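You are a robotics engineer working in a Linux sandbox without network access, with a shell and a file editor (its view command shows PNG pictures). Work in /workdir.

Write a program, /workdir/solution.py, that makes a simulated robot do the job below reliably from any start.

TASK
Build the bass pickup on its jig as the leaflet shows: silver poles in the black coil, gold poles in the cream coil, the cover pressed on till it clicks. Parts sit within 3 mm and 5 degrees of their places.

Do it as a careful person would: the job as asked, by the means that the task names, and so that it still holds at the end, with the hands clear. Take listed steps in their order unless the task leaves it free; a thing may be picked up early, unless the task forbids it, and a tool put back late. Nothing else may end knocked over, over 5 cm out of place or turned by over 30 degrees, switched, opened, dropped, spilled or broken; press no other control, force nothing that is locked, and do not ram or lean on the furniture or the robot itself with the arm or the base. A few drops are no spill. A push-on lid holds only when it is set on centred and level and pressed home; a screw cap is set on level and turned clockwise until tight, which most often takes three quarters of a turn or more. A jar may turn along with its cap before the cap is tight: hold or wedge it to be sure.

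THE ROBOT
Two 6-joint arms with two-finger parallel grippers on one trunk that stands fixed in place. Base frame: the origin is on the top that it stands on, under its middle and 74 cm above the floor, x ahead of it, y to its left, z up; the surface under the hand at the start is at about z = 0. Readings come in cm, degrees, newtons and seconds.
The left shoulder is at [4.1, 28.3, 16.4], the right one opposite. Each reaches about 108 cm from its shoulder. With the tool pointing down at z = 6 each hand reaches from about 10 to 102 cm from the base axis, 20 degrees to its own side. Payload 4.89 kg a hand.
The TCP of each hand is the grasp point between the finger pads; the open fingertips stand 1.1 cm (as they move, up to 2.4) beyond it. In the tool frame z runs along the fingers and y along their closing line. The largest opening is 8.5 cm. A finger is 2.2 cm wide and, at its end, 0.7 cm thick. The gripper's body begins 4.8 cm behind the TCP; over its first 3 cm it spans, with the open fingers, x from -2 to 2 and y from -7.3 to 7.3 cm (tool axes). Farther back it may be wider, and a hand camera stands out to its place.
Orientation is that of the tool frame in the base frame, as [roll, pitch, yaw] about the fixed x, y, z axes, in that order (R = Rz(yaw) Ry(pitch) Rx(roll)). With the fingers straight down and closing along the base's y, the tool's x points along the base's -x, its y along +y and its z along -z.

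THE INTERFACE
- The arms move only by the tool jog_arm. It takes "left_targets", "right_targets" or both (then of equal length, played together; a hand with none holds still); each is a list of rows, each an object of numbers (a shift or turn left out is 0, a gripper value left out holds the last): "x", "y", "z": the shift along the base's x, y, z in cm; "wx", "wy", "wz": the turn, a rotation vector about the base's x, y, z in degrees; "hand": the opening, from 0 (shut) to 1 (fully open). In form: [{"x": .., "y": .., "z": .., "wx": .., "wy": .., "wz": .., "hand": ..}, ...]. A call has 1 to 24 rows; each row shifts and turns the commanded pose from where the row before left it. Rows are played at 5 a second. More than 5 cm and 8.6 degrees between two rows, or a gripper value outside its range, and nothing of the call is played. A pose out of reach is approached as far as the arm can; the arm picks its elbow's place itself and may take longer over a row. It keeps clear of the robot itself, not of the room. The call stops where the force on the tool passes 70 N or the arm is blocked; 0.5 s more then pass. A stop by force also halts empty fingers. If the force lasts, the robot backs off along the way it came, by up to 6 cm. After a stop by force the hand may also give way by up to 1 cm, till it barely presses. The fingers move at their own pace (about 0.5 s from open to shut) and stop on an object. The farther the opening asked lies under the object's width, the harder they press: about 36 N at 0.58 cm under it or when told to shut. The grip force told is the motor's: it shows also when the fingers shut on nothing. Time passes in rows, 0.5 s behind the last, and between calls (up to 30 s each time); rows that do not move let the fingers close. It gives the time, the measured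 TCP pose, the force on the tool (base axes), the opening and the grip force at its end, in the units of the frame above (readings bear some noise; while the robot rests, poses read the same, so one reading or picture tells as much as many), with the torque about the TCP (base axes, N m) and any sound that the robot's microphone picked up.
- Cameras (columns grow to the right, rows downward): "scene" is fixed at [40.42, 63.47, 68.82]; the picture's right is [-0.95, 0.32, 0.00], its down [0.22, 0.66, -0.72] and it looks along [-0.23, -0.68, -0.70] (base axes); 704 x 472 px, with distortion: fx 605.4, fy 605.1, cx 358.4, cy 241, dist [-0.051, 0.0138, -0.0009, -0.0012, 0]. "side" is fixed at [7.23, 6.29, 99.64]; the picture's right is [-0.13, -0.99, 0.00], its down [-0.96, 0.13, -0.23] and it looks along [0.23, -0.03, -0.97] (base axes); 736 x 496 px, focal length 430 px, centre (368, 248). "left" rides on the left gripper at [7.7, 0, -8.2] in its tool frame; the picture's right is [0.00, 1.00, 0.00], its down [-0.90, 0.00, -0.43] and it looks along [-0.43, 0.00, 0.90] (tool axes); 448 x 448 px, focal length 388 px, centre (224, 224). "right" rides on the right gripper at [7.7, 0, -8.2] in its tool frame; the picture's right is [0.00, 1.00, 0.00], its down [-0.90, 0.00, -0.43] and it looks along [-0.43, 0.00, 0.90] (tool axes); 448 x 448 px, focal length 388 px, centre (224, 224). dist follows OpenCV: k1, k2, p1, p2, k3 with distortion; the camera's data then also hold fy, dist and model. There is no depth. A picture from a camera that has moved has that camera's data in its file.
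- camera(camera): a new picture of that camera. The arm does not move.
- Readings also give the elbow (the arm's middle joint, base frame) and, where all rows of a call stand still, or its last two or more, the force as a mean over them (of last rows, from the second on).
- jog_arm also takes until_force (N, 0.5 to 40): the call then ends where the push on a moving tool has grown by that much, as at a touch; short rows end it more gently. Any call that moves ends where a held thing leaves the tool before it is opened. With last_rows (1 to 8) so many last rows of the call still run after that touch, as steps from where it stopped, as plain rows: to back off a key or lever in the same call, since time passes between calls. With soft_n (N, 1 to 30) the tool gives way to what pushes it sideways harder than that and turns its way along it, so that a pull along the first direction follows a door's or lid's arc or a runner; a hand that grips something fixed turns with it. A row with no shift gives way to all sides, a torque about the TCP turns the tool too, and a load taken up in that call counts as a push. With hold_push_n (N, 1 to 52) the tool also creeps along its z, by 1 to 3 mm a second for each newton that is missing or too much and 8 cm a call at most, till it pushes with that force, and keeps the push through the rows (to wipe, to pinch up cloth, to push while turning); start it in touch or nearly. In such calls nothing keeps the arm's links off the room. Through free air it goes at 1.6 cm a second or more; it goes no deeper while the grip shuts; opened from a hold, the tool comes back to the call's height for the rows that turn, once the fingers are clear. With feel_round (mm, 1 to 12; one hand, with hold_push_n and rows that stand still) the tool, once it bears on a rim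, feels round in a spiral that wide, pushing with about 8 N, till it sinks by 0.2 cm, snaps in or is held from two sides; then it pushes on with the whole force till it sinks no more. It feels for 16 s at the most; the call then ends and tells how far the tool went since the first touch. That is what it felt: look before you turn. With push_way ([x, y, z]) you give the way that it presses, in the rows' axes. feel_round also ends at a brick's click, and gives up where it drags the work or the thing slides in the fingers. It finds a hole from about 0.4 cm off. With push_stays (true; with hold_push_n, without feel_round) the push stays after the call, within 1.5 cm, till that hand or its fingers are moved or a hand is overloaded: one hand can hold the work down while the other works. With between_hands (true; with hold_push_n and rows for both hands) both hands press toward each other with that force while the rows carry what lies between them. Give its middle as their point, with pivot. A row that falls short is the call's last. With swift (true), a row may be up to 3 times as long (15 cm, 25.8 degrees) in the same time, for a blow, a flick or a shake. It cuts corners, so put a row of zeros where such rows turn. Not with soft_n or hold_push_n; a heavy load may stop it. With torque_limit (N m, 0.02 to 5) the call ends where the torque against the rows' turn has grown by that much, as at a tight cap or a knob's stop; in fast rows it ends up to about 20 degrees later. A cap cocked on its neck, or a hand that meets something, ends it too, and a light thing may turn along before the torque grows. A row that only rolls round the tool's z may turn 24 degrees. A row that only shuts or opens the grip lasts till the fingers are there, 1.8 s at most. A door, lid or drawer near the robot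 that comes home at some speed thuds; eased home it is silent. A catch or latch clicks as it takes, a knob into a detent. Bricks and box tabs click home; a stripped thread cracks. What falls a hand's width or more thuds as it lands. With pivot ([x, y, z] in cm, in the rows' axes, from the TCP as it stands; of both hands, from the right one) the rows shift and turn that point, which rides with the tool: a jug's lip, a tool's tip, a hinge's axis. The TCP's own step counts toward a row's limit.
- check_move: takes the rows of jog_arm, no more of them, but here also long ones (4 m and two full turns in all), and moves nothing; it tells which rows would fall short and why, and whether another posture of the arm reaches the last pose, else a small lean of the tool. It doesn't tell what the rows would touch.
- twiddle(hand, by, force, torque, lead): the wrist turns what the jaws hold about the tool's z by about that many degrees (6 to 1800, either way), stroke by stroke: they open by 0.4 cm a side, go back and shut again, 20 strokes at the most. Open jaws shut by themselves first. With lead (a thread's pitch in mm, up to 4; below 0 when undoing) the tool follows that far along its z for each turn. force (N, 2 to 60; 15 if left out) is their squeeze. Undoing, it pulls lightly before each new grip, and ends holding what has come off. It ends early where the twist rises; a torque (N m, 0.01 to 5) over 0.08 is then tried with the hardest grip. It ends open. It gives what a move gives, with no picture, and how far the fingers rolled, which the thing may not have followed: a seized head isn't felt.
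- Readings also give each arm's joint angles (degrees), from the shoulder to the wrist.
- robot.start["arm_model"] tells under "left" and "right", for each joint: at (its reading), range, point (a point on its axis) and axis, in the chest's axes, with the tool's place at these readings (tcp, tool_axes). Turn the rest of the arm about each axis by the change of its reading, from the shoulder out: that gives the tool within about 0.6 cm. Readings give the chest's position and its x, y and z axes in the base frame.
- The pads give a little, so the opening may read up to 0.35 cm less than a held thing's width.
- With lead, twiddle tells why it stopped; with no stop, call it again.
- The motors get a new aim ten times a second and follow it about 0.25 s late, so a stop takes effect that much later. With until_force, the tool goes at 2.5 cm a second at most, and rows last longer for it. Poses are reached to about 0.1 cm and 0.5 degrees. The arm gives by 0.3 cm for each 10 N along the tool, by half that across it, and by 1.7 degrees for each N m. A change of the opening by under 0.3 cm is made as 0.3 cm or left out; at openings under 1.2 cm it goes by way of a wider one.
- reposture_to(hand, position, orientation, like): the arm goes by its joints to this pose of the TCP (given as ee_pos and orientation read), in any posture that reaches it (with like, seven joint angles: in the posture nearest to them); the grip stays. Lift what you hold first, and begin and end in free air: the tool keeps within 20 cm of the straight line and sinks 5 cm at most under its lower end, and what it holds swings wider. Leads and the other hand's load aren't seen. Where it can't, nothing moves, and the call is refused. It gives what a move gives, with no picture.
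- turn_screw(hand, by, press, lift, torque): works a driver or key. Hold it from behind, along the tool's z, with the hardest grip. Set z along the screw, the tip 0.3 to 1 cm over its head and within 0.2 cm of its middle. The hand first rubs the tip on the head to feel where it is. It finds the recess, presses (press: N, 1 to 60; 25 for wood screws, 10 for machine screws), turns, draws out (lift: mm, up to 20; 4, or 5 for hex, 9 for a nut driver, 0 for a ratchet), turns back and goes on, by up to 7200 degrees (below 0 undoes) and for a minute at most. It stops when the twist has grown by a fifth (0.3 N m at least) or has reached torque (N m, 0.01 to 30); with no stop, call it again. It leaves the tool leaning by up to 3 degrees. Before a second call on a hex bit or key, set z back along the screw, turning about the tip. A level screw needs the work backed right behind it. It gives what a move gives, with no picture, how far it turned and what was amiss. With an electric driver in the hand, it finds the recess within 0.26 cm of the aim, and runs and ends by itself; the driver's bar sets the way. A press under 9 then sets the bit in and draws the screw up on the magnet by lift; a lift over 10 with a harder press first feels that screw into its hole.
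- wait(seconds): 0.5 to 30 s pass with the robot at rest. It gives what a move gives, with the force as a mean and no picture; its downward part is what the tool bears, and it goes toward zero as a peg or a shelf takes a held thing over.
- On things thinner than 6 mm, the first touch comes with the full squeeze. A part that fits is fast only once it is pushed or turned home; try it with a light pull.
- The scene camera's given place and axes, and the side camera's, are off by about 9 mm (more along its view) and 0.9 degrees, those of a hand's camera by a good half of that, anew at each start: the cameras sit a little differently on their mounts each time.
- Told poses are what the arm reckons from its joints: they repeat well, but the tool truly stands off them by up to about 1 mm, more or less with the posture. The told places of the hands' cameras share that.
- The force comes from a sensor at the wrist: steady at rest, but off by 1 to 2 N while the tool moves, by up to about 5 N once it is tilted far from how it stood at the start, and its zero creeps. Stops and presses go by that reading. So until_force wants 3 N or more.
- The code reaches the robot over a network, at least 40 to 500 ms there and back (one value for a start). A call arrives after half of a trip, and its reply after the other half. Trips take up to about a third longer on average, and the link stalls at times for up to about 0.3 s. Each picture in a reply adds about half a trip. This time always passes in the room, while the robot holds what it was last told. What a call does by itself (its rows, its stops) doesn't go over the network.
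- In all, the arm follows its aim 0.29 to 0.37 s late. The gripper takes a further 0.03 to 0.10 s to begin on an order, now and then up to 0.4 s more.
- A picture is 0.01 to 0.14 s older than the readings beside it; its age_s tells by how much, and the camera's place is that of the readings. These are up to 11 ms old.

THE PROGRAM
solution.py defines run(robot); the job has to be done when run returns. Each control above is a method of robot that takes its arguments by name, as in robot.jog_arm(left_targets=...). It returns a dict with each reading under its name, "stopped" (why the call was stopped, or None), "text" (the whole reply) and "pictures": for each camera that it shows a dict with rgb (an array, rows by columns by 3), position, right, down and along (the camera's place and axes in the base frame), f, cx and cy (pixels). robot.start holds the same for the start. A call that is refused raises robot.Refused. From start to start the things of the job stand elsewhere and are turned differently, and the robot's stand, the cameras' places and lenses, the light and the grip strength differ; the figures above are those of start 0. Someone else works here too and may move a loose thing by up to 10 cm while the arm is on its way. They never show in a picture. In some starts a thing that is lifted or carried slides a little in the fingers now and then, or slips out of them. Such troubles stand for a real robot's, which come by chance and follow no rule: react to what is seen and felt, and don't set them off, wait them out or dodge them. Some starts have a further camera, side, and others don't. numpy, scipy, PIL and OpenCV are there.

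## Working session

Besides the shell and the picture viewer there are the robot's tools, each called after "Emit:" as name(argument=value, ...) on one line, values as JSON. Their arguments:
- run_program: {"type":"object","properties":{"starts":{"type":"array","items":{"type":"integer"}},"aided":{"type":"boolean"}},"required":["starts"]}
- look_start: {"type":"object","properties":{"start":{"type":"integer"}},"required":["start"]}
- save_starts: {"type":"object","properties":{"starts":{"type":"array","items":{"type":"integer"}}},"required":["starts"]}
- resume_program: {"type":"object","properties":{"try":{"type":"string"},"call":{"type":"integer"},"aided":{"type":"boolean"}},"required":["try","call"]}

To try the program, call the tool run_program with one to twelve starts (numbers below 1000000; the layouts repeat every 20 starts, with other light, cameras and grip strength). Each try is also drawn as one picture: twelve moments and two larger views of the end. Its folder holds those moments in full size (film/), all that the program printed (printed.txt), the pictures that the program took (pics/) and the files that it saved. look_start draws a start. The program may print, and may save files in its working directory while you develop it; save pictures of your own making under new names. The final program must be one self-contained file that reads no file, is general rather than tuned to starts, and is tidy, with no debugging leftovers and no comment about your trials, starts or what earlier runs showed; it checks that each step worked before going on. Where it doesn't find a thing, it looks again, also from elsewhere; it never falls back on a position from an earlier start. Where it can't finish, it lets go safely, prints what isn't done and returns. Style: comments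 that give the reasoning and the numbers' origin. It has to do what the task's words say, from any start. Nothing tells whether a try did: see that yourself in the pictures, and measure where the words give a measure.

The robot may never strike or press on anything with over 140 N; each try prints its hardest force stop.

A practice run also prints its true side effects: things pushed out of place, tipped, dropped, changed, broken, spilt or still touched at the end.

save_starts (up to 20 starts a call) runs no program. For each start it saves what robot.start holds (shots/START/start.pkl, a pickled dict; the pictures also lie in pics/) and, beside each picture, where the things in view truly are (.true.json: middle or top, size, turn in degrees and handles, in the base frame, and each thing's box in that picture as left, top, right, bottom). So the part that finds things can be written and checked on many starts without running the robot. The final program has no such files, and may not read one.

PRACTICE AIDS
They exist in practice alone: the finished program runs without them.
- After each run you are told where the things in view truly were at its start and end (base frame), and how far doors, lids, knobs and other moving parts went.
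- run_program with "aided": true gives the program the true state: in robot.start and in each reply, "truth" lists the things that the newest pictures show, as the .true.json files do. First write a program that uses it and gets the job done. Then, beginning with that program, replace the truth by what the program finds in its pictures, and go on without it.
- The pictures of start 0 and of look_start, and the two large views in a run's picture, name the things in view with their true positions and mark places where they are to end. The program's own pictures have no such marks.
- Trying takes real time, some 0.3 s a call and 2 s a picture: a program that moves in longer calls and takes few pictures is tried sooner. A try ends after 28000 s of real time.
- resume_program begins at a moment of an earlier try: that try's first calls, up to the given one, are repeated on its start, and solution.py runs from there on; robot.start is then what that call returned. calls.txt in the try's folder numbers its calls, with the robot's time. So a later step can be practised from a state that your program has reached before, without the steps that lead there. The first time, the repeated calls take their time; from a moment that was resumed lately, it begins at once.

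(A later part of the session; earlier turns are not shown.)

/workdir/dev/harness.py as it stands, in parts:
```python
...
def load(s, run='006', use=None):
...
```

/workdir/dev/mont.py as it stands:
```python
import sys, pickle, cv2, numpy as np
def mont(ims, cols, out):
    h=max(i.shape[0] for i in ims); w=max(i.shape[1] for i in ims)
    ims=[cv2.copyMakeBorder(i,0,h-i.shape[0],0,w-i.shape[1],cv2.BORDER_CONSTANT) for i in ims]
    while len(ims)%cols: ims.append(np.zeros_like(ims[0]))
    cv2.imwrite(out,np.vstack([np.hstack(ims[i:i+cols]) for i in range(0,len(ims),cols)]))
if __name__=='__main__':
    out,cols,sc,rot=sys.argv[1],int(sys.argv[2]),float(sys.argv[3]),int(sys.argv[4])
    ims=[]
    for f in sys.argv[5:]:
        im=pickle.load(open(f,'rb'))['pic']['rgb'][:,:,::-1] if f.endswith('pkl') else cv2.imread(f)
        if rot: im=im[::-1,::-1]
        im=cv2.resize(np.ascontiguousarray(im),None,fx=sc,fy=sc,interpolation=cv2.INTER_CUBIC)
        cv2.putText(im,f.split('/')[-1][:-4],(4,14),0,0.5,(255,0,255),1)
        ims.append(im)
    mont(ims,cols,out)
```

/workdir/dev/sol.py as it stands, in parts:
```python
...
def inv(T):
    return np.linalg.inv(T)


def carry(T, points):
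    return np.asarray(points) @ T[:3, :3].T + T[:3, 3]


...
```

Emit:
run_program(starts=[9,10,11,12,13,14,15,16,17,18,19,3], aided=true)

```text
start 9: the program ran to its end; ended at 739 s after 425 calls; force stops 0; side effects: none; picture: runs/012_start9/film.png
truly, at the start (base frame, cm): base plate middle [35.6, 21.6, 1.5], turned -91.0 degrees; bar magnet middle [31.9, 13.9, 1.3], turned -94.0 degrees; black coil middle [40.3, 8.9, 0.7], turned 70.0 degrees; silver pole piece middle [37.5, -20.7, 1.1], turned -137.0 degrees; silver pole piece middle [25.1, 4.9, 1.1], turned 0.0 degrees; silver pole piece middle [31.9, -33.8, 1.1], turned 64.0 degrees; silver pole piece middle [35.1, -28.4, 1.1], turned 159.0 degrees; cream coil middle [44.0, -10.7, 0.7], turned 156.0 degrees; gold pole piece middle [16.0, -28.0, 1.1], turned 110.0 degrees; gold pole piece middle [19.6, -9.5, 1.1], turned -139.0 degrees; gold pole piece middle [44.8, -24.5, 1.1], turned 89.0 degrees; gold pole piece middle [21.8, 4.2, 1.1], turned -117.0 degrees; bass cover middle [13.1, -5.1, 1.1], turned 69.0 degrees; leaflet middle [62.8, -1.4, 13.3], turned -88.0 degrees; magnet rest middle [31.9, 13.9, 0.5], turned -94.0 degrees; plate rest middle [26.8, 14.5, 0.7], turned -90.0 degrees
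truly, at the end (base frame, cm): base plate middle [29.8, -2.0, 3.2], turned -90.0 degrees; bar magnet middle [29.8, -2.1, 2.9], turned -90.0 degrees; black coil middle [28.7, -2.1, 3.9], turned 90.0 degrees; silver pole piece middle [28.7, -4.9, 3.7], turned -62.0 degrees; silver pole piece middle [28.6, 0.8, 3.7], turned -58.0 degrees; silver pole piece middle [28.7, -3.0, 3.7], turned 168.0 degrees; silver pole piece middle [28.6, -1.1, 3.7], turned -109.0 degrees; cream coil middle [31.0, -2.0, 3.9], turned -90.0 degrees; gold pole piece middle [31.0, -3.0, 3.7], turned 172.0 degrees; gold pole piece middle [31.0, -1.1, 3.7], turned -96.0 degrees; gold pole piece middle [31.0, -4.9, 3.7], turned 178.0 degrees; gold pole piece middle [31.0, 0.8, 3.7], turned -160.0 degrees; bass cover middle [29.8, -2.0, 3.7], turned 91.0 degrees; control knob middle [47.8, 45.3, 1.0], turned -90.0 degrees; control knob middle [47.8, 50.9, 1.0], turned -90.0 degrees; pickup cover middle [39.3, 45.3, 0.9], turned -86.0 degrees
Setback: the plate isn't where it was.
Setback: the silver pole isn't where it was.
Setback: the gold pole isn't where it was.
The pickup is built and its cover has clicked.
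pictures 93 cpu 57

start 10: the program ran to its end; ended at 625 s after 374 calls; force stops 0; side effects: none; picture: runs/012_start10/film.png
truly, at the start (base frame, cm): base plate middle [16.0, 30.1, 1.9], turned 142.0 degrees; bar magnet middle [33.5, 25.3, 1.3], turned -109.0 degrees; black coil middle [22.0, 5.2, 0.7], turned -56.0 degrees; silver pole piece middle [19.2, -1.5, 1.1], turned -66.0 degrees; silver pole piece middle [28.8, 21.6, 1.1], turned -54.0 degrees; silver pole piece middle [39.7, 4.9, 1.1], turned 63.0 degrees; silver pole piece middle [17.0, -10.9, 1.1], turned -136.0 degrees; cream coil middle [43.7, 16.9, 0.7], turned -135.0 degrees; gold pole piece middle [13.4, 8.4, 1.1], turned 74.0 degrees; gold pole piece middle [23.7, -18.9, 1.1], turned -1.0 degrees; gold pole piece middle [13.2, 0.5, 1.1], turned -105.0 degrees; gold pole piece middle [42.3, 8.0, 1.1], turned -169.0 degrees; bass cover middle [43.3, -24.7, 1.1], turned 95.0 degrees; leaflet middle [61.0, 9.1, 13.3], turned -85.0 degrees; magnet rest middle [33.5, 25.3, 0.5], turned -109.0 degrees; leaflet middle [62.7, -75.0, 13.3], turned -90.0 degrees
truly, at the end (base frame, cm): base plate middle [29.8, 8.0, 3.2], turned 90.0 degrees; bar magnet middle [29.8, 8.0, 2.9], turned 90.0 degrees; black coil middle [28.6, 8.0, 3.9], turned -90.0 degrees; silver pole piece middle [28.6, 9.0, 3.7], turned -41.0 degrees; silver pole piece middle [28.6, 5.2, 3.7], turned -133.0 degrees; silver pole piece middle [28.6, 7.1, 3.7], turned 6.0 degrees; silver pole piece middle [28.6, 10.9, 3.7], turned -93.0 degrees; cream coil middle [30.9, 8.1, 3.9], turned 90.0 degrees; gold pole piece middle [30.9, 10.9, 3.7], turned 43.0 degrees; gold pole piece middle [31.0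, 9.0, 3.7], turned 58.0 degrees; gold pole piece middle [31.0, 7.1, 3.7], turned -135.0 degrees; gold pole piece middle [31.0, 5.2, 3.7], turned 133.0 degrees; bass cover middle [29.8, 8.0, 3.7], turned 91.0 degrees; switch tip middle [39.3, 46.5, 1.6], turned -90.0 degrees; knurled nut middle [35.3, 46.5, 1.8], turned -90.0 degrees; control knob middle [47.8, 55.3, 1.0], turned -90.0 degrees
The pickup is built and its cover has clicked.
pictures 81 cpu 36

start 11: the program crashed; ended at 174 s after 103 calls; force stops 0; side effects: none; picture: runs/012_start11/film.png
truly, at the start (base frame, cm): base plate middle [28.9, 21.4, 0.8], turned -44.0 degrees; bar magnet middle [32.1, 13.5, 1.3], turned -90.0 degrees; black coil middle [43.1, 25.4, 0.7], turned -56.0 degrees; silver pole piece middle [18.8, -17.1, 1.1], turned 87.0 degrees; silver pole piece middle [38.6, -1.5, 1.1], turned -64.0 degrees; silver pole piece middle [41.3, -5.3, 1.1], turned -12.0 degrees; silver pole piece middle [42.9, -2.4, 1.1], turned 17.0 degrees; cream coil middle [42.0, -13.1, 0.7], turned 171.0 degrees; gold pole piece middle [10.0, 8.4, 1.1], turned -168.0 degrees; gold pole piece middle [42.9, -19.5, 1.1], turned -2.0 degrees; gold pole piece middle [27.9, -31.0, 1.1], turned 84.0 degrees; gold pole piece middle [22.2, -21.4, 1.1], turned 82.0 degrees; bass cover middle [15.7, -7.7, 1.1], turned 159.0 degrees; leaflet middle [61.4, -9.3, 13.3], turned -95.0 degrees; magnet rest middle [32.1, 13.5, 0.5], turned -90.0 degrees; switch tip middle [39.3, 36.5, 1.6], turned -90.0 degrees
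truly, at the end (base frame, cm): base plate middle [28.9, 21.4, 0.8], turned -44.0 degrees; bar magnet middle [32.1, 13.5, 1.3], turned -90.0 degrees; black coil middle [43.1, 25.4, 0.7], turned -56.0 degrees; silver pole piece middle [18.8, -17.1, 1.1], turned 87.0 degrees; silver pole piece middle [38.6, -1.5, 1.1], turned -64.0 degrees; silver pole piece middle [41.3, -5.3, 1.1], turned -12.0 degrees; silver pole piece middle [42.9, -2.4, 1.1], turned 17.0 degrees; cream coil middle [42.0, -13.1, 0.7], turned 171.0 degrees; gold pole piece middle [10.0, 8.4, 1.1], turned -168.0 degrees; gold pole piece middle [42.9, -19.5, 1.1], turned -2.0 degrees; gold pole piece middle [27.9, -31.0, 1.1], turned 84.0 degrees; gold pole piece middle [22.2, -21.4, 1.1], turned 82.0 degrees; bass cover middle [15.7, -7.7, 1.1], turned 159.0 degrees; pole rack middle [28.3, -19.5, 0.7], turned -90.0 degrees; control knob middle [47.8, 45.3, 1.0], turned -90.0 degrees; pickup cover middle [39.3, 45.3, 0.9], turned -86.0 degrees
pictures 30 cpu 39
Traceback (most recent call last):
  File "solution.py", line 1481, in run
    _run(robot)
    ~~~~^^^^^^^
  File "solution.py", line 1437, in run
    hand = do_step(bench, step)
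  File "solution.py", line 1413, in do_step
    chosen = choose(bench, step)
  File "solution.py", line 1248, in choose
    bench.survey(step, shift)
    ~~~~~~~~~~~~^^^^^^^^^^^^^
  File "solution.py", line 1031, in survey
    self.take_stock(views, self.area, missed)
    ~~~~~~~~~~~~~~~^^^^^^^^^^^^^^^^^^^^^^^^^^
  File "solution.py", line 1018, in take_stock
    found += filter(None, [find_fallen(missed.name, missed.shape, views, area, known)])
                           ~~~~~~~~~~~^^^^^^^^^^^^^^^^^^^^^^^^^^^^^^^^^^^^^^^^^^^^^^^
  File "solution.py", line 648, in find_fallen
    for guess in proposals(shape, views, area, raised(lie, ledge))[:6]:
                 ~~~~~~~~~^^^^^^^^^^^^^^^^^^^^^^^^^^^^^^^^^^^^^^^^
  File "solution.py", line 479, in proposals
    length = np.linalg.norm(rim[:, :2], axis=1).max()
ValueError: zero-size array to reduction operation maximum which has no identity

start 12: the program ran to its end; ended at 712 s after 423 calls; force stops 0; side effects: none; picture: runs/012_start12/film.png
truly, at the start (base frame, cm): base plate middle [34.4, 29.1, 1.9], turned -122.0 degrees; bar magnet middle [31.7, 27.0, 1.3], turned -94.0 degrees; black coil middle [22.6, 31.6, 0.7], turned 12.0 degrees; silver pole piece middle [17.8, 23.7, 1.1], turned 12.0 degrees; silver pole piece middle [6.8, 7.6, 1.1], turned -18.0 degrees; silver pole piece middle [13.1, -2.7, 1.1], turned 173.0 degrees; silver pole piece middle [17.0, 1.3, 1.1], turned 100.0 degrees; cream coil middle [34.0, 0.7, 0.7], turned 70.0 degrees; gold pole piece middle [38.4, 18.4, 1.1], turned -55.0 degrees; gold pole piece middle [33.9, -10.4, 1.1], turned -145.0 degrees; gold pole piece middle [37.0, -13.8, 1.1], turned 87.0 degrees; gold pole piece middle [17.1, -1.6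, 1.1], turned 46.0 degrees; bass cover middle [0.5, -11.2, 1.1], turned 3.0 degrees; control knob middle [42.8, 55.3, 1.0], turned -90.0 degrees; switch tip middle [34.3, 46.5, 1.6], turned -90.0 degrees; leaflet middle [54.7, 13.9, 13.3], turned -98.0 degrees
truly, at the end (base frame, cm): base plate middle [24.8, 8.0, 3.2], turned 90.0 degrees; black coil middle [23.6, 7.9, 3.9], turned -90.0 degrees; silver pole piece middle [23.6, 8.9, 3.7], turned -167.0 degrees; silver pole piece middle [23.6, 5.1, 3.7], turned 71.0 degrees; cream coil middle [26.0, 7.9, 3.9], turned 90.0 degrees; gold pole piece middle [26.0, 10.8, 3.7], turned -130.0 degrees; gold pole piece middle [26.0, 8.9, 3.7], turned -80.0 degrees; gold pole piece middle [26.0, 7.0, 3.7], turned 146.0 degrees; gold pole piece middle [26.0, 5.1, 3.7], turned 75.0 degrees; bass cover middle [0.5, -11.2, 1.1], turned 3.0 degrees; switch tip middle [34.3, 46.5, 1.6], turned -90.0 degrees; control knob middle [42.8, 55.3, 1.0], turned -90.0 degrees; knurled nut middle [30.3, 46.5, 1.8], turned -90.0 degrees; peg board middle [28.3, 46.5, 1.0], turned -90.0 degrees; leaflet middle [54.7, 13.9, 13.3], turned -98.0 degrees; magnet rest middle [31.8, 27.1, 0.5], turned -96.0 degrees
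Stopped: no cover was found that can be taken. Not done: cover.
pictures 96 cpu 45

start 13: the program ran to its end; ended at 1238 s after 766 calls; force stops 0; side effects: none; picture: runs/012_start13/film.png
truly, at the start (base frame, cm): base plate middle [42.4, 8.3, 2.1], turned -115.0 degrees; bar magnet middle [33.3, 17.1, 1.3], turned -76.0 degrees; black coil middle [38.5, 28.9, 0.7], turned 85.0 degrees; silver pole piece middle [33.5, -8.1, 1.1], turned 167.0 degrees; silver pole piece middle [42.0, -15.0, 1.1], turned -86.0 degrees; silver pole piece middle [48.2, -16.1, 1.1], turned 89.0 degrees; silver pole piece middle [39.9, -2.4, 1.1], turned 132.0 degrees; cream coil middle [40.9, 5.2, 0.7], turned -99.0 degrees; gold pole piece middle [19.9, 1.3, 1.1], turned 138.0 degrees; gold pole piece middle [20.4, -9.8, 1.1], turned -27.0 degrees; gold pole piece middle [22.7, 15.6, 1.1], turned 57.0 degrees; gold pole piece middle [43.3, -5.7, 1.1], turned -48.0 degrees; bass cover middle [36.3, -16.2, 1.1], turned -87.0 degrees; leaflet middle [61.5, -5.8, 13.3], turned -93.0 degrees; switch tip middle [39.3, 41.5, 1.6], turned -90.0 degrees; magnet rest middle [33.3, 17.1, 0.5], turned -76.0 degrees
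truly, at the end (base frame, cm): base plate middle [29.8, 3.0, 3.2], turned -90.0 degrees; bar magnet middle [29.9, 2.9, 2.9], turned -90.0 degrees; black coil middle [28.6, 2.9, 3.9], turned -90.0 degrees; silver pole piece middle [28.6, 2.0, 3.7], turned -119.0 degrees; silver pole piece middle [28.6, 0.1, 3.7], turned 14.0 degrees; silver pole piece middle [21.1, 6.1, 1.1], turned 105.0 degrees; silver pole piece middle [21.0, -2.9, 1.1], turned 75.0 degrees; cream coil middle [31.0, 3.0, 3.9], turned -90.0 degrees; gold pole piece middle [19.9, 1.3, 1.1], turned 138.0 degrees; gold pole piece middle [20.4, -9.8, 1.1], turned -27.0 degrees; gold pole piece middle [22.7, 15.6, 1.1], turned 57.0 degrees; gold pole piece middle [43.3, -5.7, 1.1], turned -48.0 degrees; bass cover middle [36.3, -16.2, 1.1], turned -87.0 degrees; switch tip middle [39.3, 41.5, 1.6], turned -90.0 degrees; control knob middle [47.8, 50.3, 1.0], turned -90.0 degrees; knurled nut middle [35.3, 41.5, 1.8], turned -90.0 degrees
Setback: the silver pole doesn't go in.
Setback: the silver pole doesn't go in.
Setback: the silver pole doesn't go in.
Setback: the silver pole doesn't go in.
Setback: the silver pole doesn't go in.
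Stopped: the silver pole couldn't be put in place. Not done: silver pole, gold pole, cover.
pictures 94 cpu 84

start 14: the program ran to its end; ended at 506 s after 363 calls; force stops 0; side effects: none; picture: runs/012_start14/film.png
truly, at the start (base frame, cm): base plate middle [33.8, 11.8, 2.2], turned -48.0 degrees; bar magnet middle [34.8, 14.5, 1.3], turned -90.0 degrees; black coil middle [36.2, 21.7, 0.7], turned -9.0 degrees; silver pole piece middle [16.9, -1.0, 1.1], turned -48.0 degrees; silver pole piece middle [10.3, -8.3, 1.1], turned -149.0 degrees; silver pole piece middle [16.4, -5.0, 1.1], turned -59.0 degrees; silver pole piece middle [22.6, -8.2, 1.1], turned 72.0 degrees; cream coil middle [38.4, 5.7, 0.7], turned 176.0 degrees; gold pole piece middle [40.3, 1.3, 1.1], turned -22.0 degrees; gold pole piece middle [23.5, -0.3, 1.1], turned -108.0 degrees; gold pole piece middle [21.3, 7.8, 1.1], turned -56.0 degrees; gold pole piece middle [38.8, -13.9, 1.1], turned -143.0 degrees; bass cover middle [42.2, -6.8, 1.1], turned -28.0 degrees; leaflet middle [61.0, -5.0, 13.3], turned -90.0 degrees; magnet rest middle [34.8, 14.5, 0.5], turned -90.0 degrees; switch tip middle [39.3, 36.5, 1.6], turned -90.0 degrees
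truly, at the end (base frame, cm): base plate middle [29.8, -2.0, 3.2], turned -90.0 degrees; bar magnet middle [29.7, -2.1, 2.9], turned -89.0 degrees; black coil middle [28.5, -2.0, 3.9], turned -90.0 degrees; silver pole piece middle [28.5, 0.8, 3.7], turned -18.0 degrees; silver pole piece middle [28.5, -1.1, 3.7], turned -120.0 degrees; silver pole piece middle [28.5, -3.0, 3.7], turned -30.0 degrees; silver pole piece middle [28.5, -4.9, 3.7], turned 112.0 degrees; cream coil middle [30.9, -2.0, 3.9], turned 90.0 degrees; gold pole piece middle [30.9, 0.8, 3.7], turned -80.0 degrees; gold pole piece middle [30.9, -4.9, 3.7], turned -36.0 degrees; gold pole piece middle [30.9, -3.0, 3.7], turned -102.0 degrees; gold pole piece middle [30.9, -1.0, 3.7], turned -71.0 degrees; bass cover middle [29.8, -2.0, 3.7], turned 90.0 degrees; switch tip middle [39.3, 36.5, 1.6], turned -90.0 degrees; peg board middle [33.3, 36.5, 1.0], turned -90.0 degrees
The pickup is built and its cover has clicked.
pictures 80 cpu 39

start 15: the program ran to its end; ended at 515 s after 358 calls; force stops 0; side effects: none; picture: runs/012_start15/film.png
truly, at the start (base frame, cm): base plate middle [40.5, 8.5, 1.9], turned -50.0 degrees; bar magnet middle [34.5, 29.2, 1.3], turned -66.0 degrees; black coil middle [44.5, 28.5, 0.7], turned 76.0 degrees; silver pole piece middle [22.3, 5.6, 1.1], turned -177.0 degrees; silver pole piece middle [9.6, -2.2, 1.1], turned 61.0 degrees; silver pole piece middle [34.8, -22.6, 1.1], turned -170.0 degrees; silver pole piece middle [20.6, -0.5, 1.1], turned -39.0 degrees; cream coil middle [42.7, 8.6, 0.7], turned -100.0 degrees; gold pole piece middle [41.7, -1.0, 1.1], turned 117.0 degrees; gold pole piece middle [24.0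, 13.3, 1.1], turned 14.0 degrees; gold pole piece middle [7.3, -7.0, 1.1], turned 116.0 degrees; gold pole piece middle [47.5, -9.0, 1.1], turned -60.0 degrees; bass cover middle [40.4, -17.6, 1.1], turned 91.0 degrees; leaflet middle [62.0, 8.4, 13.3], turned -92.0 degrees; pole rack middle [28.3, -9.5, 0.7], turned -90.0 degrees; control knob middle [47.8, 55.3, 1.0], turned -90.0 degrees
truly, at the end (base frame, cm): base plate middle [29.8, 8.0, 3.2], turned -90.0 degrees; bar magnet middle [29.8, 8.0, 2.9], turned -90.0 degrees; black coil middle [28.6, 8.1, 3.9], turned -91.0 degrees; silver pole piece middle [28.5, 5.2, 3.7], turned 136.0 degrees; silver pole piece middle [28.6, 10.9, 3.7], turned 156.0 degrees; silver pole piece middle [28.6, 7.1, 3.7], turned -99.0 degrees; silver pole piece middle [28.6, 9.0, 3.7], turned -12.0 degrees; cream coil middle [31.0, 8.1, 3.9], turned -90.0 degrees; gold pole piece middle [31.0, 10.9, 3.7], turned 174.0 degrees; gold pole piece middle [31.0, 5.2, 3.7], turned -92.0 degrees; gold pole piece middle [31.0, 9.0, 3.7], turned 104.0 degrees; gold pole piece middle [31.0, 7.1, 3.7], turned 0.0 degrees; bass cover middle [29.8, 8.0, 3.7], turned 89.0 degrees; knurled nut middle [35.3, 46.5, 1.8], turned -90.0 degrees; control knob middle [47.8, 55.3, 1.0], turned -90.0 degrees; pickup cover middle [39.3, 55.3, 0.9], turned -86.0 degrees
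The pickup is built and its cover has clicked.
pictures 80 cpu 33

start 16: the program ran to its end; ended at 381 s after 228 calls; force stops 0; side effects: none; picture: runs/012_start16/film.png
truly, at the start (base frame, cm): base plate middle [37.3, 4.9, 1.8], turned 125.0 degrees; bar magnet middle [31.9, 29.4, 1.3], turned -98.0 degrees; black coil middle [41.5, 26.3, 0.7], turned -96.0 degrees; silver pole piece middle [36.8, 18.6, 1.1], turned -33.0 degrees; silver pole piece middle [16.3, -10.3, 1.1], turned 19.0 degrees; silver pole piece middle [20.7, 3.0, 1.1], turned -180.0 degrees; silver pole piece middle [13.2, 1.2, 1.1], turned 49.0 degrees; cream coil middle [42.2, -1.8, 0.7], turned -179.0 degrees; gold pole piece middle [42.3, -8.7, 1.1], turned 137.0 degrees; gold pole piece middle [32.2, 20.4, 1.1], turned -26.0 degrees; gold pole piece middle [15.7, 14.7, 1.1], turned -71.0 degrees; gold pole piece middle [21.0, -0.9, 1.1], turned 170.0 degrees; bass cover middle [39.7, -17.1, 1.1], turned -70.0 degrees; leaflet middle [59.5, 2.0, 13.3], turned -89.0 degrees; control knob middle [47.8, 55.3, 1.0], turned -90.0 degrees; switch tip middle [39.3, 46.5, 1.6], turned -90.0 degrees
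truly, at the end (base frame, cm): base plate middle [29.8, 8.0, 3.2], turned 90.0 degrees; bar magnet middle [29.8, 8.0, 2.9], turned 90.0 degrees; black coil middle [41.5, 26.3, 0.7], turned -96.0 degrees; silver pole piece middle [36.8, 18.6, 1.1], turned -33.0 degrees; silver pole piece middle [16.3, -10.3, 1.1], turned 19.0 degrees; silver pole piece middle [20.7, 3.0, 1.1], turned -180.0 degrees; silver pole piece middle [13.2, 1.2, 1.1], turned 49.0 degrees; cream coil middle [42.2, -1.8, 0.7], turned -179.0 degrees; gold pole piece middle [42.3, -8.7, 1.1], turned 137.0 degrees; gold pole piece middle [32.2, 20.4, 1.1], turned -26.0 degrees; gold pole piece middle [15.7, 14.7, 1.1], turned -71.0 degrees; gold pole piece middle [21.0, -0.9, 1.1], turned 170.0 degrees; bass cover middle [39.7, -17.1, 1.1], turned -70.0 degrees; switch tip middle [39.3, 46.5, 1.6], turned -90.0 degrees; knurled nut middle [35.3, 46.5, 1.8], turned -90.0 degrees; control knob middle [47.8, 55.3, 1.0], turned -90.0 degrees
Setback: the fingers missed the magnet.
Stopped: the magnet couldn't be put in place. Not done: magnet, black coil, cream coil, silver pole, gold pole, cover.
pictures 61 cpu 93

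start 17: the program ran to its end; ended at 501 s after 361 calls; force stops 0; side effects: none; picture: runs/012_start17/film.png
truly, at the start (base frame, cm): base plate middle [37.6, 30.8, 1.7], turned 40.0 degrees; bar magnet middle [34.0, 28.6, 1.3], turned -83.0 degrees; black coil middle [26.8, 34.2, 0.7], turned -168.0 degrees; silver pole piece middle [46.2, -5.7, 1.1], turned 48.0 degrees; silver pole piece middle [9.2, -3.1, 1.1], turned -8.0 degrees; silver pole piece middle [40.3, 12.7, 1.1], turned -20.0 degrees; silver pole piece middle [39.5, 3.7, 1.1], turned 27.0 degrees; cream coil middle [43.9, 26.6, 0.7], turned -81.0 degrees; gold pole piece middle [33.2, 19.0, 1.1], turned -143.0 degrees; gold pole piece middle [21.3, -20.4, 1.1], turned 117.0 degrees; gold pole piece middle [18.8, 6.9, 1.1], turned -97.0 degrees; gold pole piece middle [38.9, -19.7, 1.1], turned 152.0 degrees; bass cover middle [39.6, -11.6, 1.1], turned -96.0 degrees; magnet rest middle [34.2, 28.7, 0.5], turned -83.0 degrees; leaflet middle [61.5, 3.1, 13.3], turned -89.0 degrees; switch tip middle [39.3, 46.5, 1.6], turned -90.0 degrees
truly, at the end (base frame, cm): base plate middle [29.8, 8.0, 3.2], turned -90.0 degrees; bar magnet middle [29.8, 8.0, 2.9], turned -90.0 degrees; black coil middle [28.6, 8.0, 3.9], turned 90.0 degrees; silver pole piece middle [28.6, 7.1, 3.7], turned 106.0 degrees; silver pole piece middle [28.6, 10.9, 3.7], turned 73.0 degrees; silver pole piece middle [28.5, 5.2, 3.7], turned -80.0 degrees; silver pole piece middle [28.6, 9.0, 3.7], turned -36.0 degrees; cream coil middle [30.9, 8.0, 3.9], turned -90.0 degrees; gold pole piece middle [30.9, 9.0, 3.7], turned 135.0 degrees; gold pole piece middle [30.9, 7.0, 3.7], turned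 174.0 degrees; gold pole piece middle [30.9, 10.9, 3.7], turned -136.0 degrees; gold pole piece middle [30.9, 5.1, 3.7], turned -116.0 degrees; bass cover middle [29.8, 8.0, 3.7], turned -90.0 degrees; switch tip middle [39.3, 46.5, 1.6], turned -90.0 degrees; knurled nut middle [35.3, 46.5, 1.8], turned -90.0 degrees; control knob middle [47.8, 55.3, 1.0], turned -90.0 degrees
The pickup is built and its cover has clicked.
pictures 80 cpu 34

start 18: the program ran to its end; ended at 2478 s after 1165 calls; force stops 0; side effects: none; picture: runs/012_start18/film.png
truly, at the start (base frame, cm): base plate middle [32.7, 24.0, 0.8], turned 12.0 degrees; bar magnet middle [23.5, 15.9, 1.3], turned -98.0 degrees; black coil middle [2.0, 16.8, 0.7], turned 53.0 degrees; silver pole piece middle [7.9, -1.1, 1.1], turned 59.0 degrees; silver pole piece middle [27.8, -0.1, 1.1], turned -7.0 degrees; silver pole piece middle [29.7, -20.6, 1.1], turned 156.0 degrees; silver pole piece middle [35.9, -22.7, 1.1], turned -140.0 degrees; cream coil middle [36.0, 5.6, 0.7], turned 59.0 degrees; gold pole piece middle [-4.6, -12.2, 1.1], turned -104.0 degrees; gold pole piece middle [9.7, -10.5, 1.1], turned -155.0 degrees; gold pole piece middle [26.9, 8.0, 1.1], turned -88.0 degrees; bass cover middle [29.0, -9.9, 1.1], turned 82.0 degrees; leaflet middle [52.1, 1.7, 13.3], turned -87.0 degrees; magnet rest middle [23.5, 15.9, 0.5], turned -98.0 degrees; switch tip middle [29.3, 41.5, 1.6], turned -90.0 degrees; pole rack middle [18.3, -14.5, 0.7], turned -90.0 degrees
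truly, at the end (base frame, cm): base plate middle [19.8, 3.0, 3.2], turned -90.0 degrees; bar magnet middle [19.8, 3.0, 2.9], turned -90.0 degrees; black coil middle [18.5, 3.0, 3.9], turned 90.0 degrees; cream coil middle [20.9, 3.0, 3.9], turned 90.0 degrees; bass cover middle [29.0, -9.9, 1.1], turned 82.0 degrees; control knob middle [37.8, 50.3, 1.0], turned -90.0 degrees; control knob middle [37.8, 55.9, 1.0], turned -90.0 degrees; switch tip middle [29.3, 41.5, 1.6], turned -90.0 degrees; pickup cover middle [29.3, 50.3, 0.9], turned -86.0 degrees; control knob middle [37.8, 61.5, 1.0], turned -90.0 degrees; knurled nut middle [25.3, 41.5, 1.8], turned -90.0 degrees; pickup cover middle [29.3, 55.9, 0.9], turned -89.0 degrees; peg board middle [23.3, 41.5, 1.0], turned -90.0 degrees; pickup cover middle [29.3, 61.5, 0.9], turned -92.0 degrees
Setback: the silver pole isn't where it was.
Setback: the gold pole isn't where it was.
Setback: the gold pole isn't where it was.
Setback: the fingers missed the cover.
Setback: the cover isn't where it was.
Setback: the cover isn't where it was.
Setback: the cover isn't where it was.
Setback: the cover isn't where it was.
Setback: the cover isn't where it was.
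Setback: the cover isn't where it was.
Setback: the cover isn't where it was.
Setback: the cover isn't where it was.
Setback: the cover isn't where it was.
Setback: the fingers missed the cover.
Setback: the cover isn't where it was.
Setback: the cover isn't where it was.
Setback: the cover isn't where it was.
Setback: the cover isn't where it was.
Stopped: the cover couldn't be put in place. Not done: cover.
pictures 290 cpu 622

start 19: the program ran to its end; ended at 534 s after 368 calls; force stops 0; side effects: none; picture: runs/012_start19/film.png
truly, at the start (base frame, cm): base plate middle [38.2, 27.1, 1.6], turned -113.0 degrees; bar magnet middle [33.8, 25.4, 1.3], turned -86.0 degrees; black coil middle [21.8, 9.0, 0.7], turned -74.0 degrees; silver pole piece middle [38.6, -4.0, 1.1], turned 93.0 degrees; silver pole piece middle [38.0, 3.9, 1.1], turned 130.0 degrees; silver pole piece middle [13.9, -11.8, 1.1], turned 174.0 degrees; silver pole piece middle [16.6, 6.5, 1.1], turned 133.0 degrees; cream coil middle [44.1, 19.3, 0.7], turned -150.0 degrees; gold pole piece middle [48.9, -8.5, 1.1], turned -102.0 degrees; gold pole piece middle [13.7, 0.4, 1.1], turned -125.0 degrees; gold pole piece middle [35.4, -16.5, 1.1], turned 136.0 degrees; gold pole piece middle [37.6, -9.2, 1.1], turned 170.0 degrees; bass cover middle [37.4, -25.5, 1.1], turned 9.0 degrees; leaflet middle [62.1, 13.6, 13.3], turned -92.0 degrees; pole rack middle [28.3, -9.5, 0.7], turned -90.0 degrees; magnet rest middle [33.9, 25.4, 0.5], turned -86.0 degrees
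truly, at the end (base frame, cm): base plate middle [29.8, 8.0, 3.2], turned 90.0 degrees; bar magnet middle [29.9, 7.9, 2.9], turned -90.0 degrees; black coil middle [28.7, 7.9, 3.9], turned -90.0 degrees; silver pole piece middle [28.7, 8.9, 3.7], turned 155.0 degrees; silver pole piece middle [28.7, 7.0, 3.7], turned 72.0 degrees; silver pole piece middle [28.7, 5.1, 3.7], turned -137.0 degrees; silver pole piece middle [28.7, 10.8, 3.7], turned 87.0 degrees; cream coil middle [31.0, 8.0, 3.9], turned 90.0 degrees; gold pole piece middle [31.0, 8.9, 3.7], turned -12.0 degrees; gold pole piece middle [31.0, 10.8, 3.7], turned -163.0 degrees; gold pole piece middle [31.0, 5.1, 3.7], turned -149.0 degrees; gold pole piece middle [31.0, 7.0, 3.7], turned -132.0 degrees; bass cover middle [29.8, 8.0, 3.7], turned 90.0 degrees; switch tip middle [39.3, 46.5, 1.6], turned -90.0 degrees; knurled nut middle [35.3, 46.5, 1.8], turned -90.0 degrees; control knob middle [47.8, 55.3, 1.0], turned -90.0 degrees
The pickup is built and its cover has clicked.
pictures 80 cpu 35

start 3: the program ran to its end; ended at 711 s after 416 calls; force stops 0; side effects: none; picture: runs/012_start3/film.png
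truly, at the start (base frame, cm): base plate middle [38.1, 15.3, 2.0], turned -12.0 degrees; bar magnet middle [35.9, 11.8, 1.3], turned -89.0 degrees; black coil middle [40.2, -1.1, 0.7], turned -106.0 degrees; silver pole piece middle [14.4, 6.1, 1.1], turned -41.0 degrees; silver pole piece middle [44.3, -29.2, 1.1], turned 67.0 degrees; silver pole piece middle [20.1, -9.7, 1.1], turned -137.0 degrees; silver pole piece middle [37.1, -23.6, 1.1], turned 137.0 degrees; cream coil middle [38.3, -12.8, 0.7], turned 84.0 degrees; gold pole piece middle [43.9, -9.7, 1.1], turned -34.0 degrees; gold pole piece middle [15.5, -5.9, 1.1], turned 89.0 degrees; gold pole piece middle [23.8, -9.8, 1.1], turned 45.0 degrees; gold pole piece middle [7.2, -9.8, 1.1], turned 131.0 degrees; bass cover middle [13.4, -19.8, 1.1], turned 103.0 degrees; leaflet middle [61.1, -4.8, 13.3], turned -91.0 degrees; magnet rest middle [35.9, 11.8, 0.5], turned -89.0 degrees; pole rack middle [28.3, -19.5, 0.7], turned -90.0 degrees
truly, at the end (base frame, cm): base plate middle [29.8, -2.0, 3.2], turned -90.0 degrees; bar magnet middle [29.8, -2.0, 2.9], turned -90.0 degrees; black coil middle [28.6, -2.0, 3.9], turned -89.0 degrees; silver pole piece middle [28.6, -3.0, 3.7], turned -72.0 degrees; silver pole piece middle [28.6, -1.1, 3.7], turned 161.0 degrees; silver pole piece middle [28.6, 0.8, 3.7], turned -94.0 degrees; silver pole piece middle [28.6, -4.9, 3.7], turned -146.0 degrees; cream coil middle [31.0, -2.0, 3.9], turned 90.0 degrees; gold pole piece middle [31.0, 0.8, 3.7], turned 18.0 degrees; gold pole piece middle [31.0, -3.0, 3.7], turned 118.0 degrees; gold pole piece middle [31.0, -1.1, 3.7], turned 91.0 degrees; gold pole piece middle [31.0, -4.9, 3.7], turned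 163.0 degrees; bass cover middle [29.8, -2.0, 3.7], turned 91.0 degrees; control knob middle [47.8, 45.3, 1.0], turned -90.0 degrees; switch tip middle [39.3, 36.5, 1.6], turned -90.0 degrees; knurled nut middle [35.3, 36.5, 1.8], turned -90.0 degrees
Setback: the cream coil slipped out.
Setback: the cream coil slipped out.
Setback: the silver pole isn't where it was.
The pickup is built and its cover has clicked.
pictures 94 cpu 45
```

```bash
cd /workdir/runs; echo == 11; cut -c1-420 012_start11/notes.txt; grep CHECK 012_start11/moves.txt | cut -c1-300 | head -5; echo == 12; tail -n 14 012_start12/notes.txt | cut -c1-300; grep CHECK 012_start12/moves.txt | tail -3| cut -c1-400; echo == 16;  sed -n '/= magnet/,$p' 012_start16/notes.txt | cut -c1-250 | head -40
```

```text
== 11
#19 stock [('cover', [15.6, -7.6, 0.0], 0), ('rack', [28.3, -19.4, 0.0], 0), ('cream coil', [42.0, -13.0, 0.0], 0), ('black coil', [43.1, 25.4, 0.0], 0), ('magnet', [32.1, 13.5, 1.0], 0), ('plate rest', [24.1, 13.5, 0.0], 0), ('gold pole', [22.1, -21.4, 0.0], 0), ('gold pole', [42.9, -19.4, 0.0], 0), ('silver pole', [42.9, -2.3, 0.0], 0), ('silver pole', [41.3, -5.3, 0.0], 0), ('silver pole', [38.5, -1.5, 0.0], 0), (
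#19 ===== plate
== 12
#74 base 0.91 [0.03 0.00 -0.00 | 0.0 -0.0 -0.1]
#74 error [0.04 -0.04 2.68 | -0.4 -0.0 -0.1]
#74 set -0.0 let go 0.42 [-1.5  1.4  8.3]
#75 jig 0.95 [-0.02 0.04 -0.03 | -0.0 0.0 -0.1]
#75 base 0.99 [-0.07 -0.02 0.00 | 0.0 0.0 -0.5]
#75 seated? gold pole gold pole 1.0 [0.   0.   0.01] [0.00 0.00 -0.01 | -0.0 0.0 -0.0]
#75 ===== cover
#75 no plan cover [  0.4 -11.1   0. ] [0, 0]
#75 no plan cover [  0.4 -11.1   0. ] [0, 0]
#75 no plan cover [  0.4 -11.1   0. ] [0, 0]
#75 no plan cover [  0.4 -11.1   0. ] [0, 0]
#75 no plan cover [  0.4 -11.1   0. ] [0, 0]
#85 stock [('cover', [0.4, -11.1, 0.0], 0)]
#95 stock [('cover', [0.4, -11.0, 0.0], 0), ('silver pole', [20.6, 36.2, 0.0], 0)]
== 16
#27 ===== magnet
#27 plan left magnet [32.  29.4  1. ] tilt 0 cost -0.34 lean 0
#28 close magnet magnet 0.98 [-0.02 0.00 -0.00 | 0.0 0.0 -0.1] [0.5  0.51 0.59]
#29 close magnet magnet 0.93 [0.02 -0.00 0.00 | 0.0 -0.0 0.2] [0.31 0.31 0.36]
#29 gap 1.19 1.2
#30 held 0.7 [-0.14 -0.00 -0.00 | 0.0 0.5 0.1] [0.24 0.24 0.26]
#30 slid 0.81 [0.01 -0.02 -0.25 | 0.0 -1.5 0.2]
#30 jig 0.96 [-0.02 -0.03 -0.04 | 0.0 0.0 0.0]
#30 base 0.89 [-0.01 -0.00 -0.00 | -0.0 0.0 0.2]
#30 error [-0.03 -0.11 0.79 | -0.0 -1.7 0.2]
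#30 set -0.02 let go 0.0 [-1.6  0.5  7.8]
#31 jig 0.96 [0.02 0.01 0.03 | 0.0 0.0 0.0]
#31 base 0.96 [-0.00 -0.01 -0.00 | -0.0 -0.0 -0.3]
#32 seated? magnet magnet 0.94 [0.07 0.14 0.34] [0.14 -0.05 0.14 | -3.0 -2.9 0.3]
#35 stock [('silver pole', [20.8, 3.0, 0.0], 0), ('silver pole', [36.9, 18.6, 0.0], 0), ('gold pole', [21.0, -0.9, 0.0], 0), ('magnet', [26.6, 3.7, 0.2], 3)]
#35 no plan magnet [26.6  3.7  0.2] [0, 0]
#35 no plan magnet [26.6  3.7  0.2] [0, 0]
#35 no plan magnet [26.6  3.7  0.2] [0, 0]
#35 no plan magnet [26.6  3.7  0.2] [0, 0]
#35 no plan magnet [26.6  3.7  0.2] [0, 0]
#45 stock [('cover', [39.7, -17.1, 0.0], 0), ('cream coil', [42.2, -1.8, 0.0], 0), ('black coil', [41.6, 26.3, 0.0], 0), ('silver pole', [21.0, -0.9, 0.0], 0), ('gold pole', [42.3, -8.6, 0.0], 0), ('silver pole', [36.8, 18.6, 0.0], 0), ('gold pole', 
#45 plan left magnet [29.9  8.1  2.8] tilt 4 cost 0.87 lean 8
#46 close magnet magnet 0.99 [0.01 0.00 -0.01 | 1.0 -0.5 0.0] [0.55 0.56 0.64]
#47 close magnet magnet 0.92 [-0.00 0.00 0.01 | 0.1 -0.1 -0.0] [0.44 0.45 0.52]
#47 gap 0.0 1.2
#47 SETBACK the fingers missed the magnet
#50 stock [('silver pole', [36.9, 18.6, 0.0], 0), ('silver pole', [20.8, 3.0, 0.0], 0), ('gold pole', [21.0, -0.9, 0.0], 0), ('magnet', [33.1, 8.2, 0.1], 0)]
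#50 no plan magnet [33.1  8.2  0.1] [0, 0]
#50 no plan magnet [33.1  8.2  0.1] [0, 0]
#50 no plan magnet [33.1  8.2  0.1] [0, 0]
#50 no plan magnet [33.1  8.2  0.1] [0, 0]
#50 no plan magnet [33.1  8.2  0.1] [0, 0]
#60 stock [('cover', [39.7, -17.1, 0.0], 0), ('cream coil', [42.2, -1.8, 0.0], 0), ('black coil', [41.5, 26.3, 0.0], 0), ('silver pole', [21.0, -0.9, 0.0], 0), ('silver pole', [36.8, 18.6, 0.0], 0), ('gold pole', [42.3, -8.6, 0.0], 0), ('gold pole', 
#60 no plan magnet [29.9  8.   2.6] [0, 0]
#60 no plan magnet [29.9  8.   2.6] [0, 0]
#60 no plan magnet [29.9  8.   2.6] [0, 0]
#60 no plan magnet [29.9  8.   2.6] [0, 0]
```

```bash
cd /workdir/runs; echo == 13; sed -n '/= silver/,$p' 012_start13/notes.txt | cut -c1-200 | grep -v -e ' jig ' | head -70; echo == 18;  sed -n '/= cover/,$p' 012_start18/notes.txt | cut -c1-250 | head -24; head -1 012_start18/notes.txt
```

```text
== 13
#42 ===== silver pole
#42 plan right silver pole [ 41.9 -15.    0. ] tilt 0 cost -0.69 lean 0
#43 close silver pole silver pole 0.79 [-0.02 0.01 0.00 | -0.0 -0.0 0.0] [0.98 0.96 0.95]
#44 close silver pole silver pole 1.0 [-0.04 0.01 0.00 | -0.0 0.0 0.0] [1.03 1.   0.97]
#44 gap 0.92 0.95
#45 held 1.0 [0.08 0.04 0.00 | 0.0 -0.0 -0.0] [0.97 1.01 1.07]
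#45 base 0.84 [0.01 0.04 0.00 | 0.0 -0.0 -0.1]
#45 error [0.02 0.03 2.64 | 0.2 -0.0 -0.0]
#45 set 0.01 let go 0.45 [-0.2 -1.1  8.2]
#46 base 0.91 [0.01 0.00 0.00 | 0.0 0.0 0.0]
#46 seated? silver pole silver pole 1.0 [0.01 0.   0.01] [-0.00 0.01 -0.01 | -0.0 -0.0 0.0]
#46 ===== silver pole
#46 plan right silver pole [33.4 -8.1  0. ] tilt 0 cost -0.56 lean 12
#47 close silver pole silver pole 1.0 [-0.02 0.01 0.00 | 0.0 0.0 -0.0] [1.33 1.39 1.49]
#48 close silver pole silver pole 0.93 [0.03 0.00 0.00 | -0.0 0.0 0.0] [0.91 0.92 0.95]
#48 gap 0.95 0.95
#49 held 0.76 [0.10 0.06 0.00 | -0.0 0.0 0.0] [0.2  0.18 0.17]
#49 base 0.93 [0.04 0.01 -0.00 | 0.0 -0.0 -0.1]
#49 error [0.06 0.10 2.57 | 0.0 -0.0 0.2]
#49 set 0.0 let go 0.68 [ 0.9 -1.8  7.7]
#50 base 0.83 [-0.01 -0.04 -0.00 | -0.0 0.0 0.2]
#50 seated? silver pole False 0.0 [0. 0. 0.] [0.00 0.00 0.00 | 0.0 0.0 0.0]
#53 stock [('silver pole', [39.8, -2.4, 0.0], 0), ('gold pole', [20.3, -9.8, 0.0], 0), ('gold pole', [19.9, 1.3, 0.0], 0), ('silver pole', [31.0, 0.2, 2.3], 1)]
#53 no plan silver pole [31.   0.2  2.3] [0, 0]
#53 no plan silver pole [31.   0.2  2.3] [0, 0]
#53 plan right silver pole [ 48.1 -16.    0. ] tilt 0 cost -0.69 lean 0
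#54 close silver pole silver pole 0.72 [0.01 0.06 0.00 | 0.0 0.0 -0.0] [1.06 1.04 1.06]
#55 close silver pole silver pole 0.97 [0.02 -0.06 0.00 | -0.0 0.0 0.0] [1.04 1.01 0.98]
#55 gap 0.95 0.95
#56 held 1.0 [0.04 0.07 0.00 | -0.0 0.0 0.0] [1.16 1.2  1.29]
#56 base 0.74 [0.01 -0.00 0.00 | 0.0 -0.0 0.0]
#56 error [0.08 0.12 2.59 | -0.0 -0.5 -0.2]
#56 set 1.8 let go 0.44 [0.4 0.3 7.6]
#56 felt 1.61 [ 0.5 -0.7  6.6] [0.20 -0.26 -2.05 | -0.1 -0.2 -0.1]
#57 held 0.96 [0.15 -0.08 0.00 | -0.0 0.0 0.0] [0.9  0.92 0.96]
#57 slid 1.0 [0.00 -0.05 0.21 | 0.2 -0.0 -0.0]
#57 base 0.71 [-0.02 -0.01 0.00 | -0.0 -0.0 -0.1]
#57 error [0.07 0.02 2.75 | 0.3 -0.2 0.2]
#57 set 1.63 let go 0.65 [0.  0.2 6.5]
#57 felt 1.52 [ 0.5 -1.2  6.2] [0.24 -0.07 -2.17 | 0.3 -0.4 0.1]
#58 held 0.91 [0.06 0.03 0.00 | 0.0 0.0 0.0] [0.9  0.93 0.96]
#58 base 0.71 [0.04 0.04 -0.00 | 0.0 -0.0 -0.3]
#58 error [0.06 -0.01 2.62 | -0.1 0.1 0.1]
#58 set 1.51 let go 0.65 [ 0.7 -0.2  5.9]
#58 felt 1.42 [-0.1 -0.6  7. ] [0.24 -0.03 -2.08 | 0.0 -0.0 -0.1]
#58 SETBACK the silver pole doesn't go in
#58 put down silver pole 0 0.18995612510441268 [21.   5.9  3.7]
#61 stock [('gold pole', [22.6, 15.6, 0.0], 0), ('silver pole', [20.9, 5.9, 0.0], 0), ('gold pole', [19.9, 1.3, 0.0], 0), ('silver pole', [31.0, 5.9, 2.3], 0)]
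#61 no plan silver pole [31.   5.9  2.3] [0, 0]
#61 no plan silver pole [31.   5.9  2.3] [0, 0]
#61 plan right silver pole [39.8 -2.4  0. ] tilt 0 cost -0.61 lean 0
#62 close silver pole silver pole 0.77 [0.03 0.04 0.00 | -0.0 0.0 0.0] [0.98 0.97 0.94]
#63 close silver pole silver pole 1.0 [-0.02 -0.03 0.00 | -0.0 0.0 0.0] [0.87 0.83 0.79]
#63 gap 0.92 0.95
#64 held 0.92 [0.07 0.05 0.00 | -0.0 0.0 0.0] [1.16 1.2  1.28]
#64 base 0.75 [-0.00 0.01 -0.00 | 0.0 0.0 -0.2]
#64 error [0.01 0.15 2.64 | 0.2 -0.0 -0.1]
#64 set 1.76 let go 0.47 [1.  0.1 5.7]
#64 felt 1.62 [0.5 0.7 5.4] [0.28 0.03 -2.09 | 0.1 -0.1 0.1]
#65 held 0.78 [0.11 -0.02 0.00 | -0.0 0.0 -0.0] [0.86 0.89 0.92]
#65 slid 0.88 [0.02 -0.05 -0.30 | -0.2 7.8 0.0]
#65 base 0.81 [-0.05 -0.03 -0.00 | 0.0 -0.0 0.1]
#65 error [-0.03 -0.05 2.29 | -0.2 7.8 -0.1]
#66 held 0.65 [-0.19 -0.04 0.00 | 0.0 0.0 -0.0] [1.4  1.46 1.57]
#66 slid 0.96 [-0.05 -0.01 0.36 | -0.7 -7.5 -0.0]
#66 base 0.69 [-0.00 -0.00 0.00 | 0.0 -0.0 -0.1]
#66 error [-0.06 0.01 2.91 | -0.4 -7.3 -0.1]
#67 held 0.92 [0.05 -0.01 -0.00 | -0.0 -0.0 0.0] [0.88 0.91 0.93]
#67 base 0.78 [0.03 0.01 0.00 | -0.0 -0.0 0.1]
#67 error [-0.07 0.02 2.62 | 0.1 -0.1 -0.2]
== 18
#131 ===== cover
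#141 stock [('cover', [28.0, 30.7, 6.4], 93)]
#141 plan left cover [28.  30.7  6.4] tilt 93 cost -0.78 lean 3
#142 close cover cover 0.32 [-0.05 -0.99 -0.36 | 5.2 1.2 -24.4] [1.08 0.96 0.73]
#143 close cover cover 0.7 [0.18 -0.98 0.37 | -5.6 -2.2 2.3] [0.66 0.79 0.57]
#143 gap 0.0 2.15
#143 SETBACK the fingers missed the cover
#146 stock []
#156 stock [('cover', [25.5, 30.7, 6.4], 94)]
#156 plan left cover [25.5 30.7  6.4] tilt 94 cost -0.77 lean 4
#157 close cover cover 0.19 [1.90 -0.73 -0.10 | 0.6 -1.3 14.3] [0.46 0.62 0.43]
#157 SETBACK the cover isn't where it was
#159 stock [('cover', [24.0, 30.3, 5.3], 88)]
#159 plan right cover [24.  30.3  5.3] tilt 88 cost -0.37 lean 2
#160 close cover cover 0.0 [0.08 0.63 0.18 | 4.3 -0.0 0.0] [0.31 0.48 0.32]
#160 SETBACK the cover isn't where it was
#163 stock []
#173 stock [('cover', [25.7, 30.7, 6.5], 93)]
#173 plan left cover [25.7 30.7  6.5] tilt 93 cost -0.68 lean 3
#174 close cover cover 0.14 [1.31 -1.11 -0.17 | 1.3 -1.9 22.2] [0.46 0.7  0.51]
#174 SETBACK the cover isn't where it was
#176 stock [('cover', [21.2, 30.3, 5.3], 88)]
#176 plan right cover [21.2 30.3  5.3] tilt 88 cost -0.37 lean 2
#177 close cover cover 0.01 [0.00 0.63 0.18 | 4.3 0.0 -0.0] [0.33 0.53 0.35]
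#19 stock [('plate', [32.7, 24.0, -0.0], 0), ('cream coil', [36.0, 5.6, 0.0], 0), ('black coil', [1.9, 16.8, 0.0], 0), ('magnet', [23.5, 15.9, 1.0], 0), ('plate rest', [16.7, 19.5, 0.0], 0), ('silver pole', [27.8, -0.1, 0.0], 0), ('gold pole', [11.0, 17.4, 0.0], 0), ('silver pole', [7.9, -1.1, 0.0], 0), ('gold pole', [9.7, -10.5, 0.0], 0), ('gold pole', [-4.6, -12.2, 0.0], 0), ('silver pole', [35.8, -23.0, 0.0], 0)]
```

```bash
cd /workdir; python3 dev/show.py 012_start11 view/a.png 4 0.8 0n 1n 2n 3n; python3 dev/show.py 012_start18 view/b.png 4 0.8 10n 11n 12n 13n;  python3 dev/show.py 012_start13 view/c.png 4 0.9 48:50 49:50 50:50:2 50:50:2n 56:50 65:50 65:50n 66:50n; python3 - <<'EOF'
import cv2, numpy as np
a,b=[cv2.imread(f'/workdir/view/{k}.png') for k in 'ab']
cv2.imwrite('/workdir/view/ab.png',np.vstack([a,b]))
EOF
cat > dev/tr.py <<'EOF'
# usage: tr.py run name idx...   truth of a thing in the tool frame
import sys; sys.path.insert(0,'/workdir/dev')
from show import *
np.set_printoptions(precision=2, suppress=True, linewidth=200)
S=pickle.load(open(f'/workdir/runs/{sys.argv[1]}/shots.pkl','rb'))
for i in map(int,sys.argv[3:]):
    s=S[i]
    ts=[t for t in s['truth'] or [] if sys.argv[2] in t['name']]
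    if not ts: print(i,'none'); continue
    t=min(ts,key=lambda t:np.linalg.norm(np.array(t['centre'])-s['tool'][:3,3]))
    print(i,{k:v for k,v in t.items() if k not in('box','size')},'in tool',carry(inv(s['tool']),t['centre']),'gap',s['gap'])
EOF
python3 dev/tr.py 012_start16 'bar magnet' 28 29 30 31 32 33 46 47 48
```

```text
28 {'name': 'bar magnet', 'centre': [31.9, 29.4, 1.3], 'yaw': -98.0, 'tilt': 0, 'foot_top_z': [1.0, 1.6]} in tool [-0.05  0.04  8.37] gap 2.41
29 {'name': 'bar magnet', 'centre': [31.9, 29.4, 1.3], 'yaw': -98.0, 'tilt': 0, 'foot_top_z': [1.0, 1.6]} in tool [-0.    0.08  2.39] gap 2.41
30 {'name': 'bar magnet', 'centre': [29.7, 8.1, 3.9], 'yaw': 90.0, 'tilt': 0, 'foot_top_z': [3.6, 4.2]} in tool [ 0.08 -0.09  2.36] gap 1.19
31 {'name': 'bar magnet', 'centre': [29.9, 8.1, 3.1], 'yaw': 90.0, 'tilt': 3, 'foot_top_z': [2.6, 3.5]} in tool [ 0.05 -0.    6.89] gap 8.53
32 {'name': 'bar magnet', 'centre': [29.9, 8.1, 3.1], 'yaw': 90.0, 'tilt': 3, 'foot_top_z': [2.6, 3.5]} in tool [-0.51  0.13  8.44] gap 8.53
33 {'name': 'bar magnet', 'centre': [29.9, 8.1, 3.1], 'yaw': 90.0, 'tilt': 3, 'foot_top_z': [2.6, 3.5]} in tool [-4.6  -0.02 15.82] gap 8.53
46 {'name': 'bar magnet', 'centre': [29.9, 8.1, 3.1], 'yaw': 90.0, 'tilt': 3, 'foot_top_z': [2.6, 3.5]} in tool [-0.98  0.04  8.86] gap 2.44
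47 {'name': 'bar magnet', 'centre': [29.9, 8.1, 3.1], 'yaw': 90.0, 'tilt': 3, 'foot_top_z': [2.6, 3.5]} in tool [-1.03  0.02  2.87] gap 2.44
48 {'name': 'bar magnet', 'centre': [29.8, 8.0, 2.9], 'yaw': 90.0, 'tilt': 0, 'foot_top_z': [2.6, 3.2]} in tool [-4.4   0.06 16.08] gap 8.53
```

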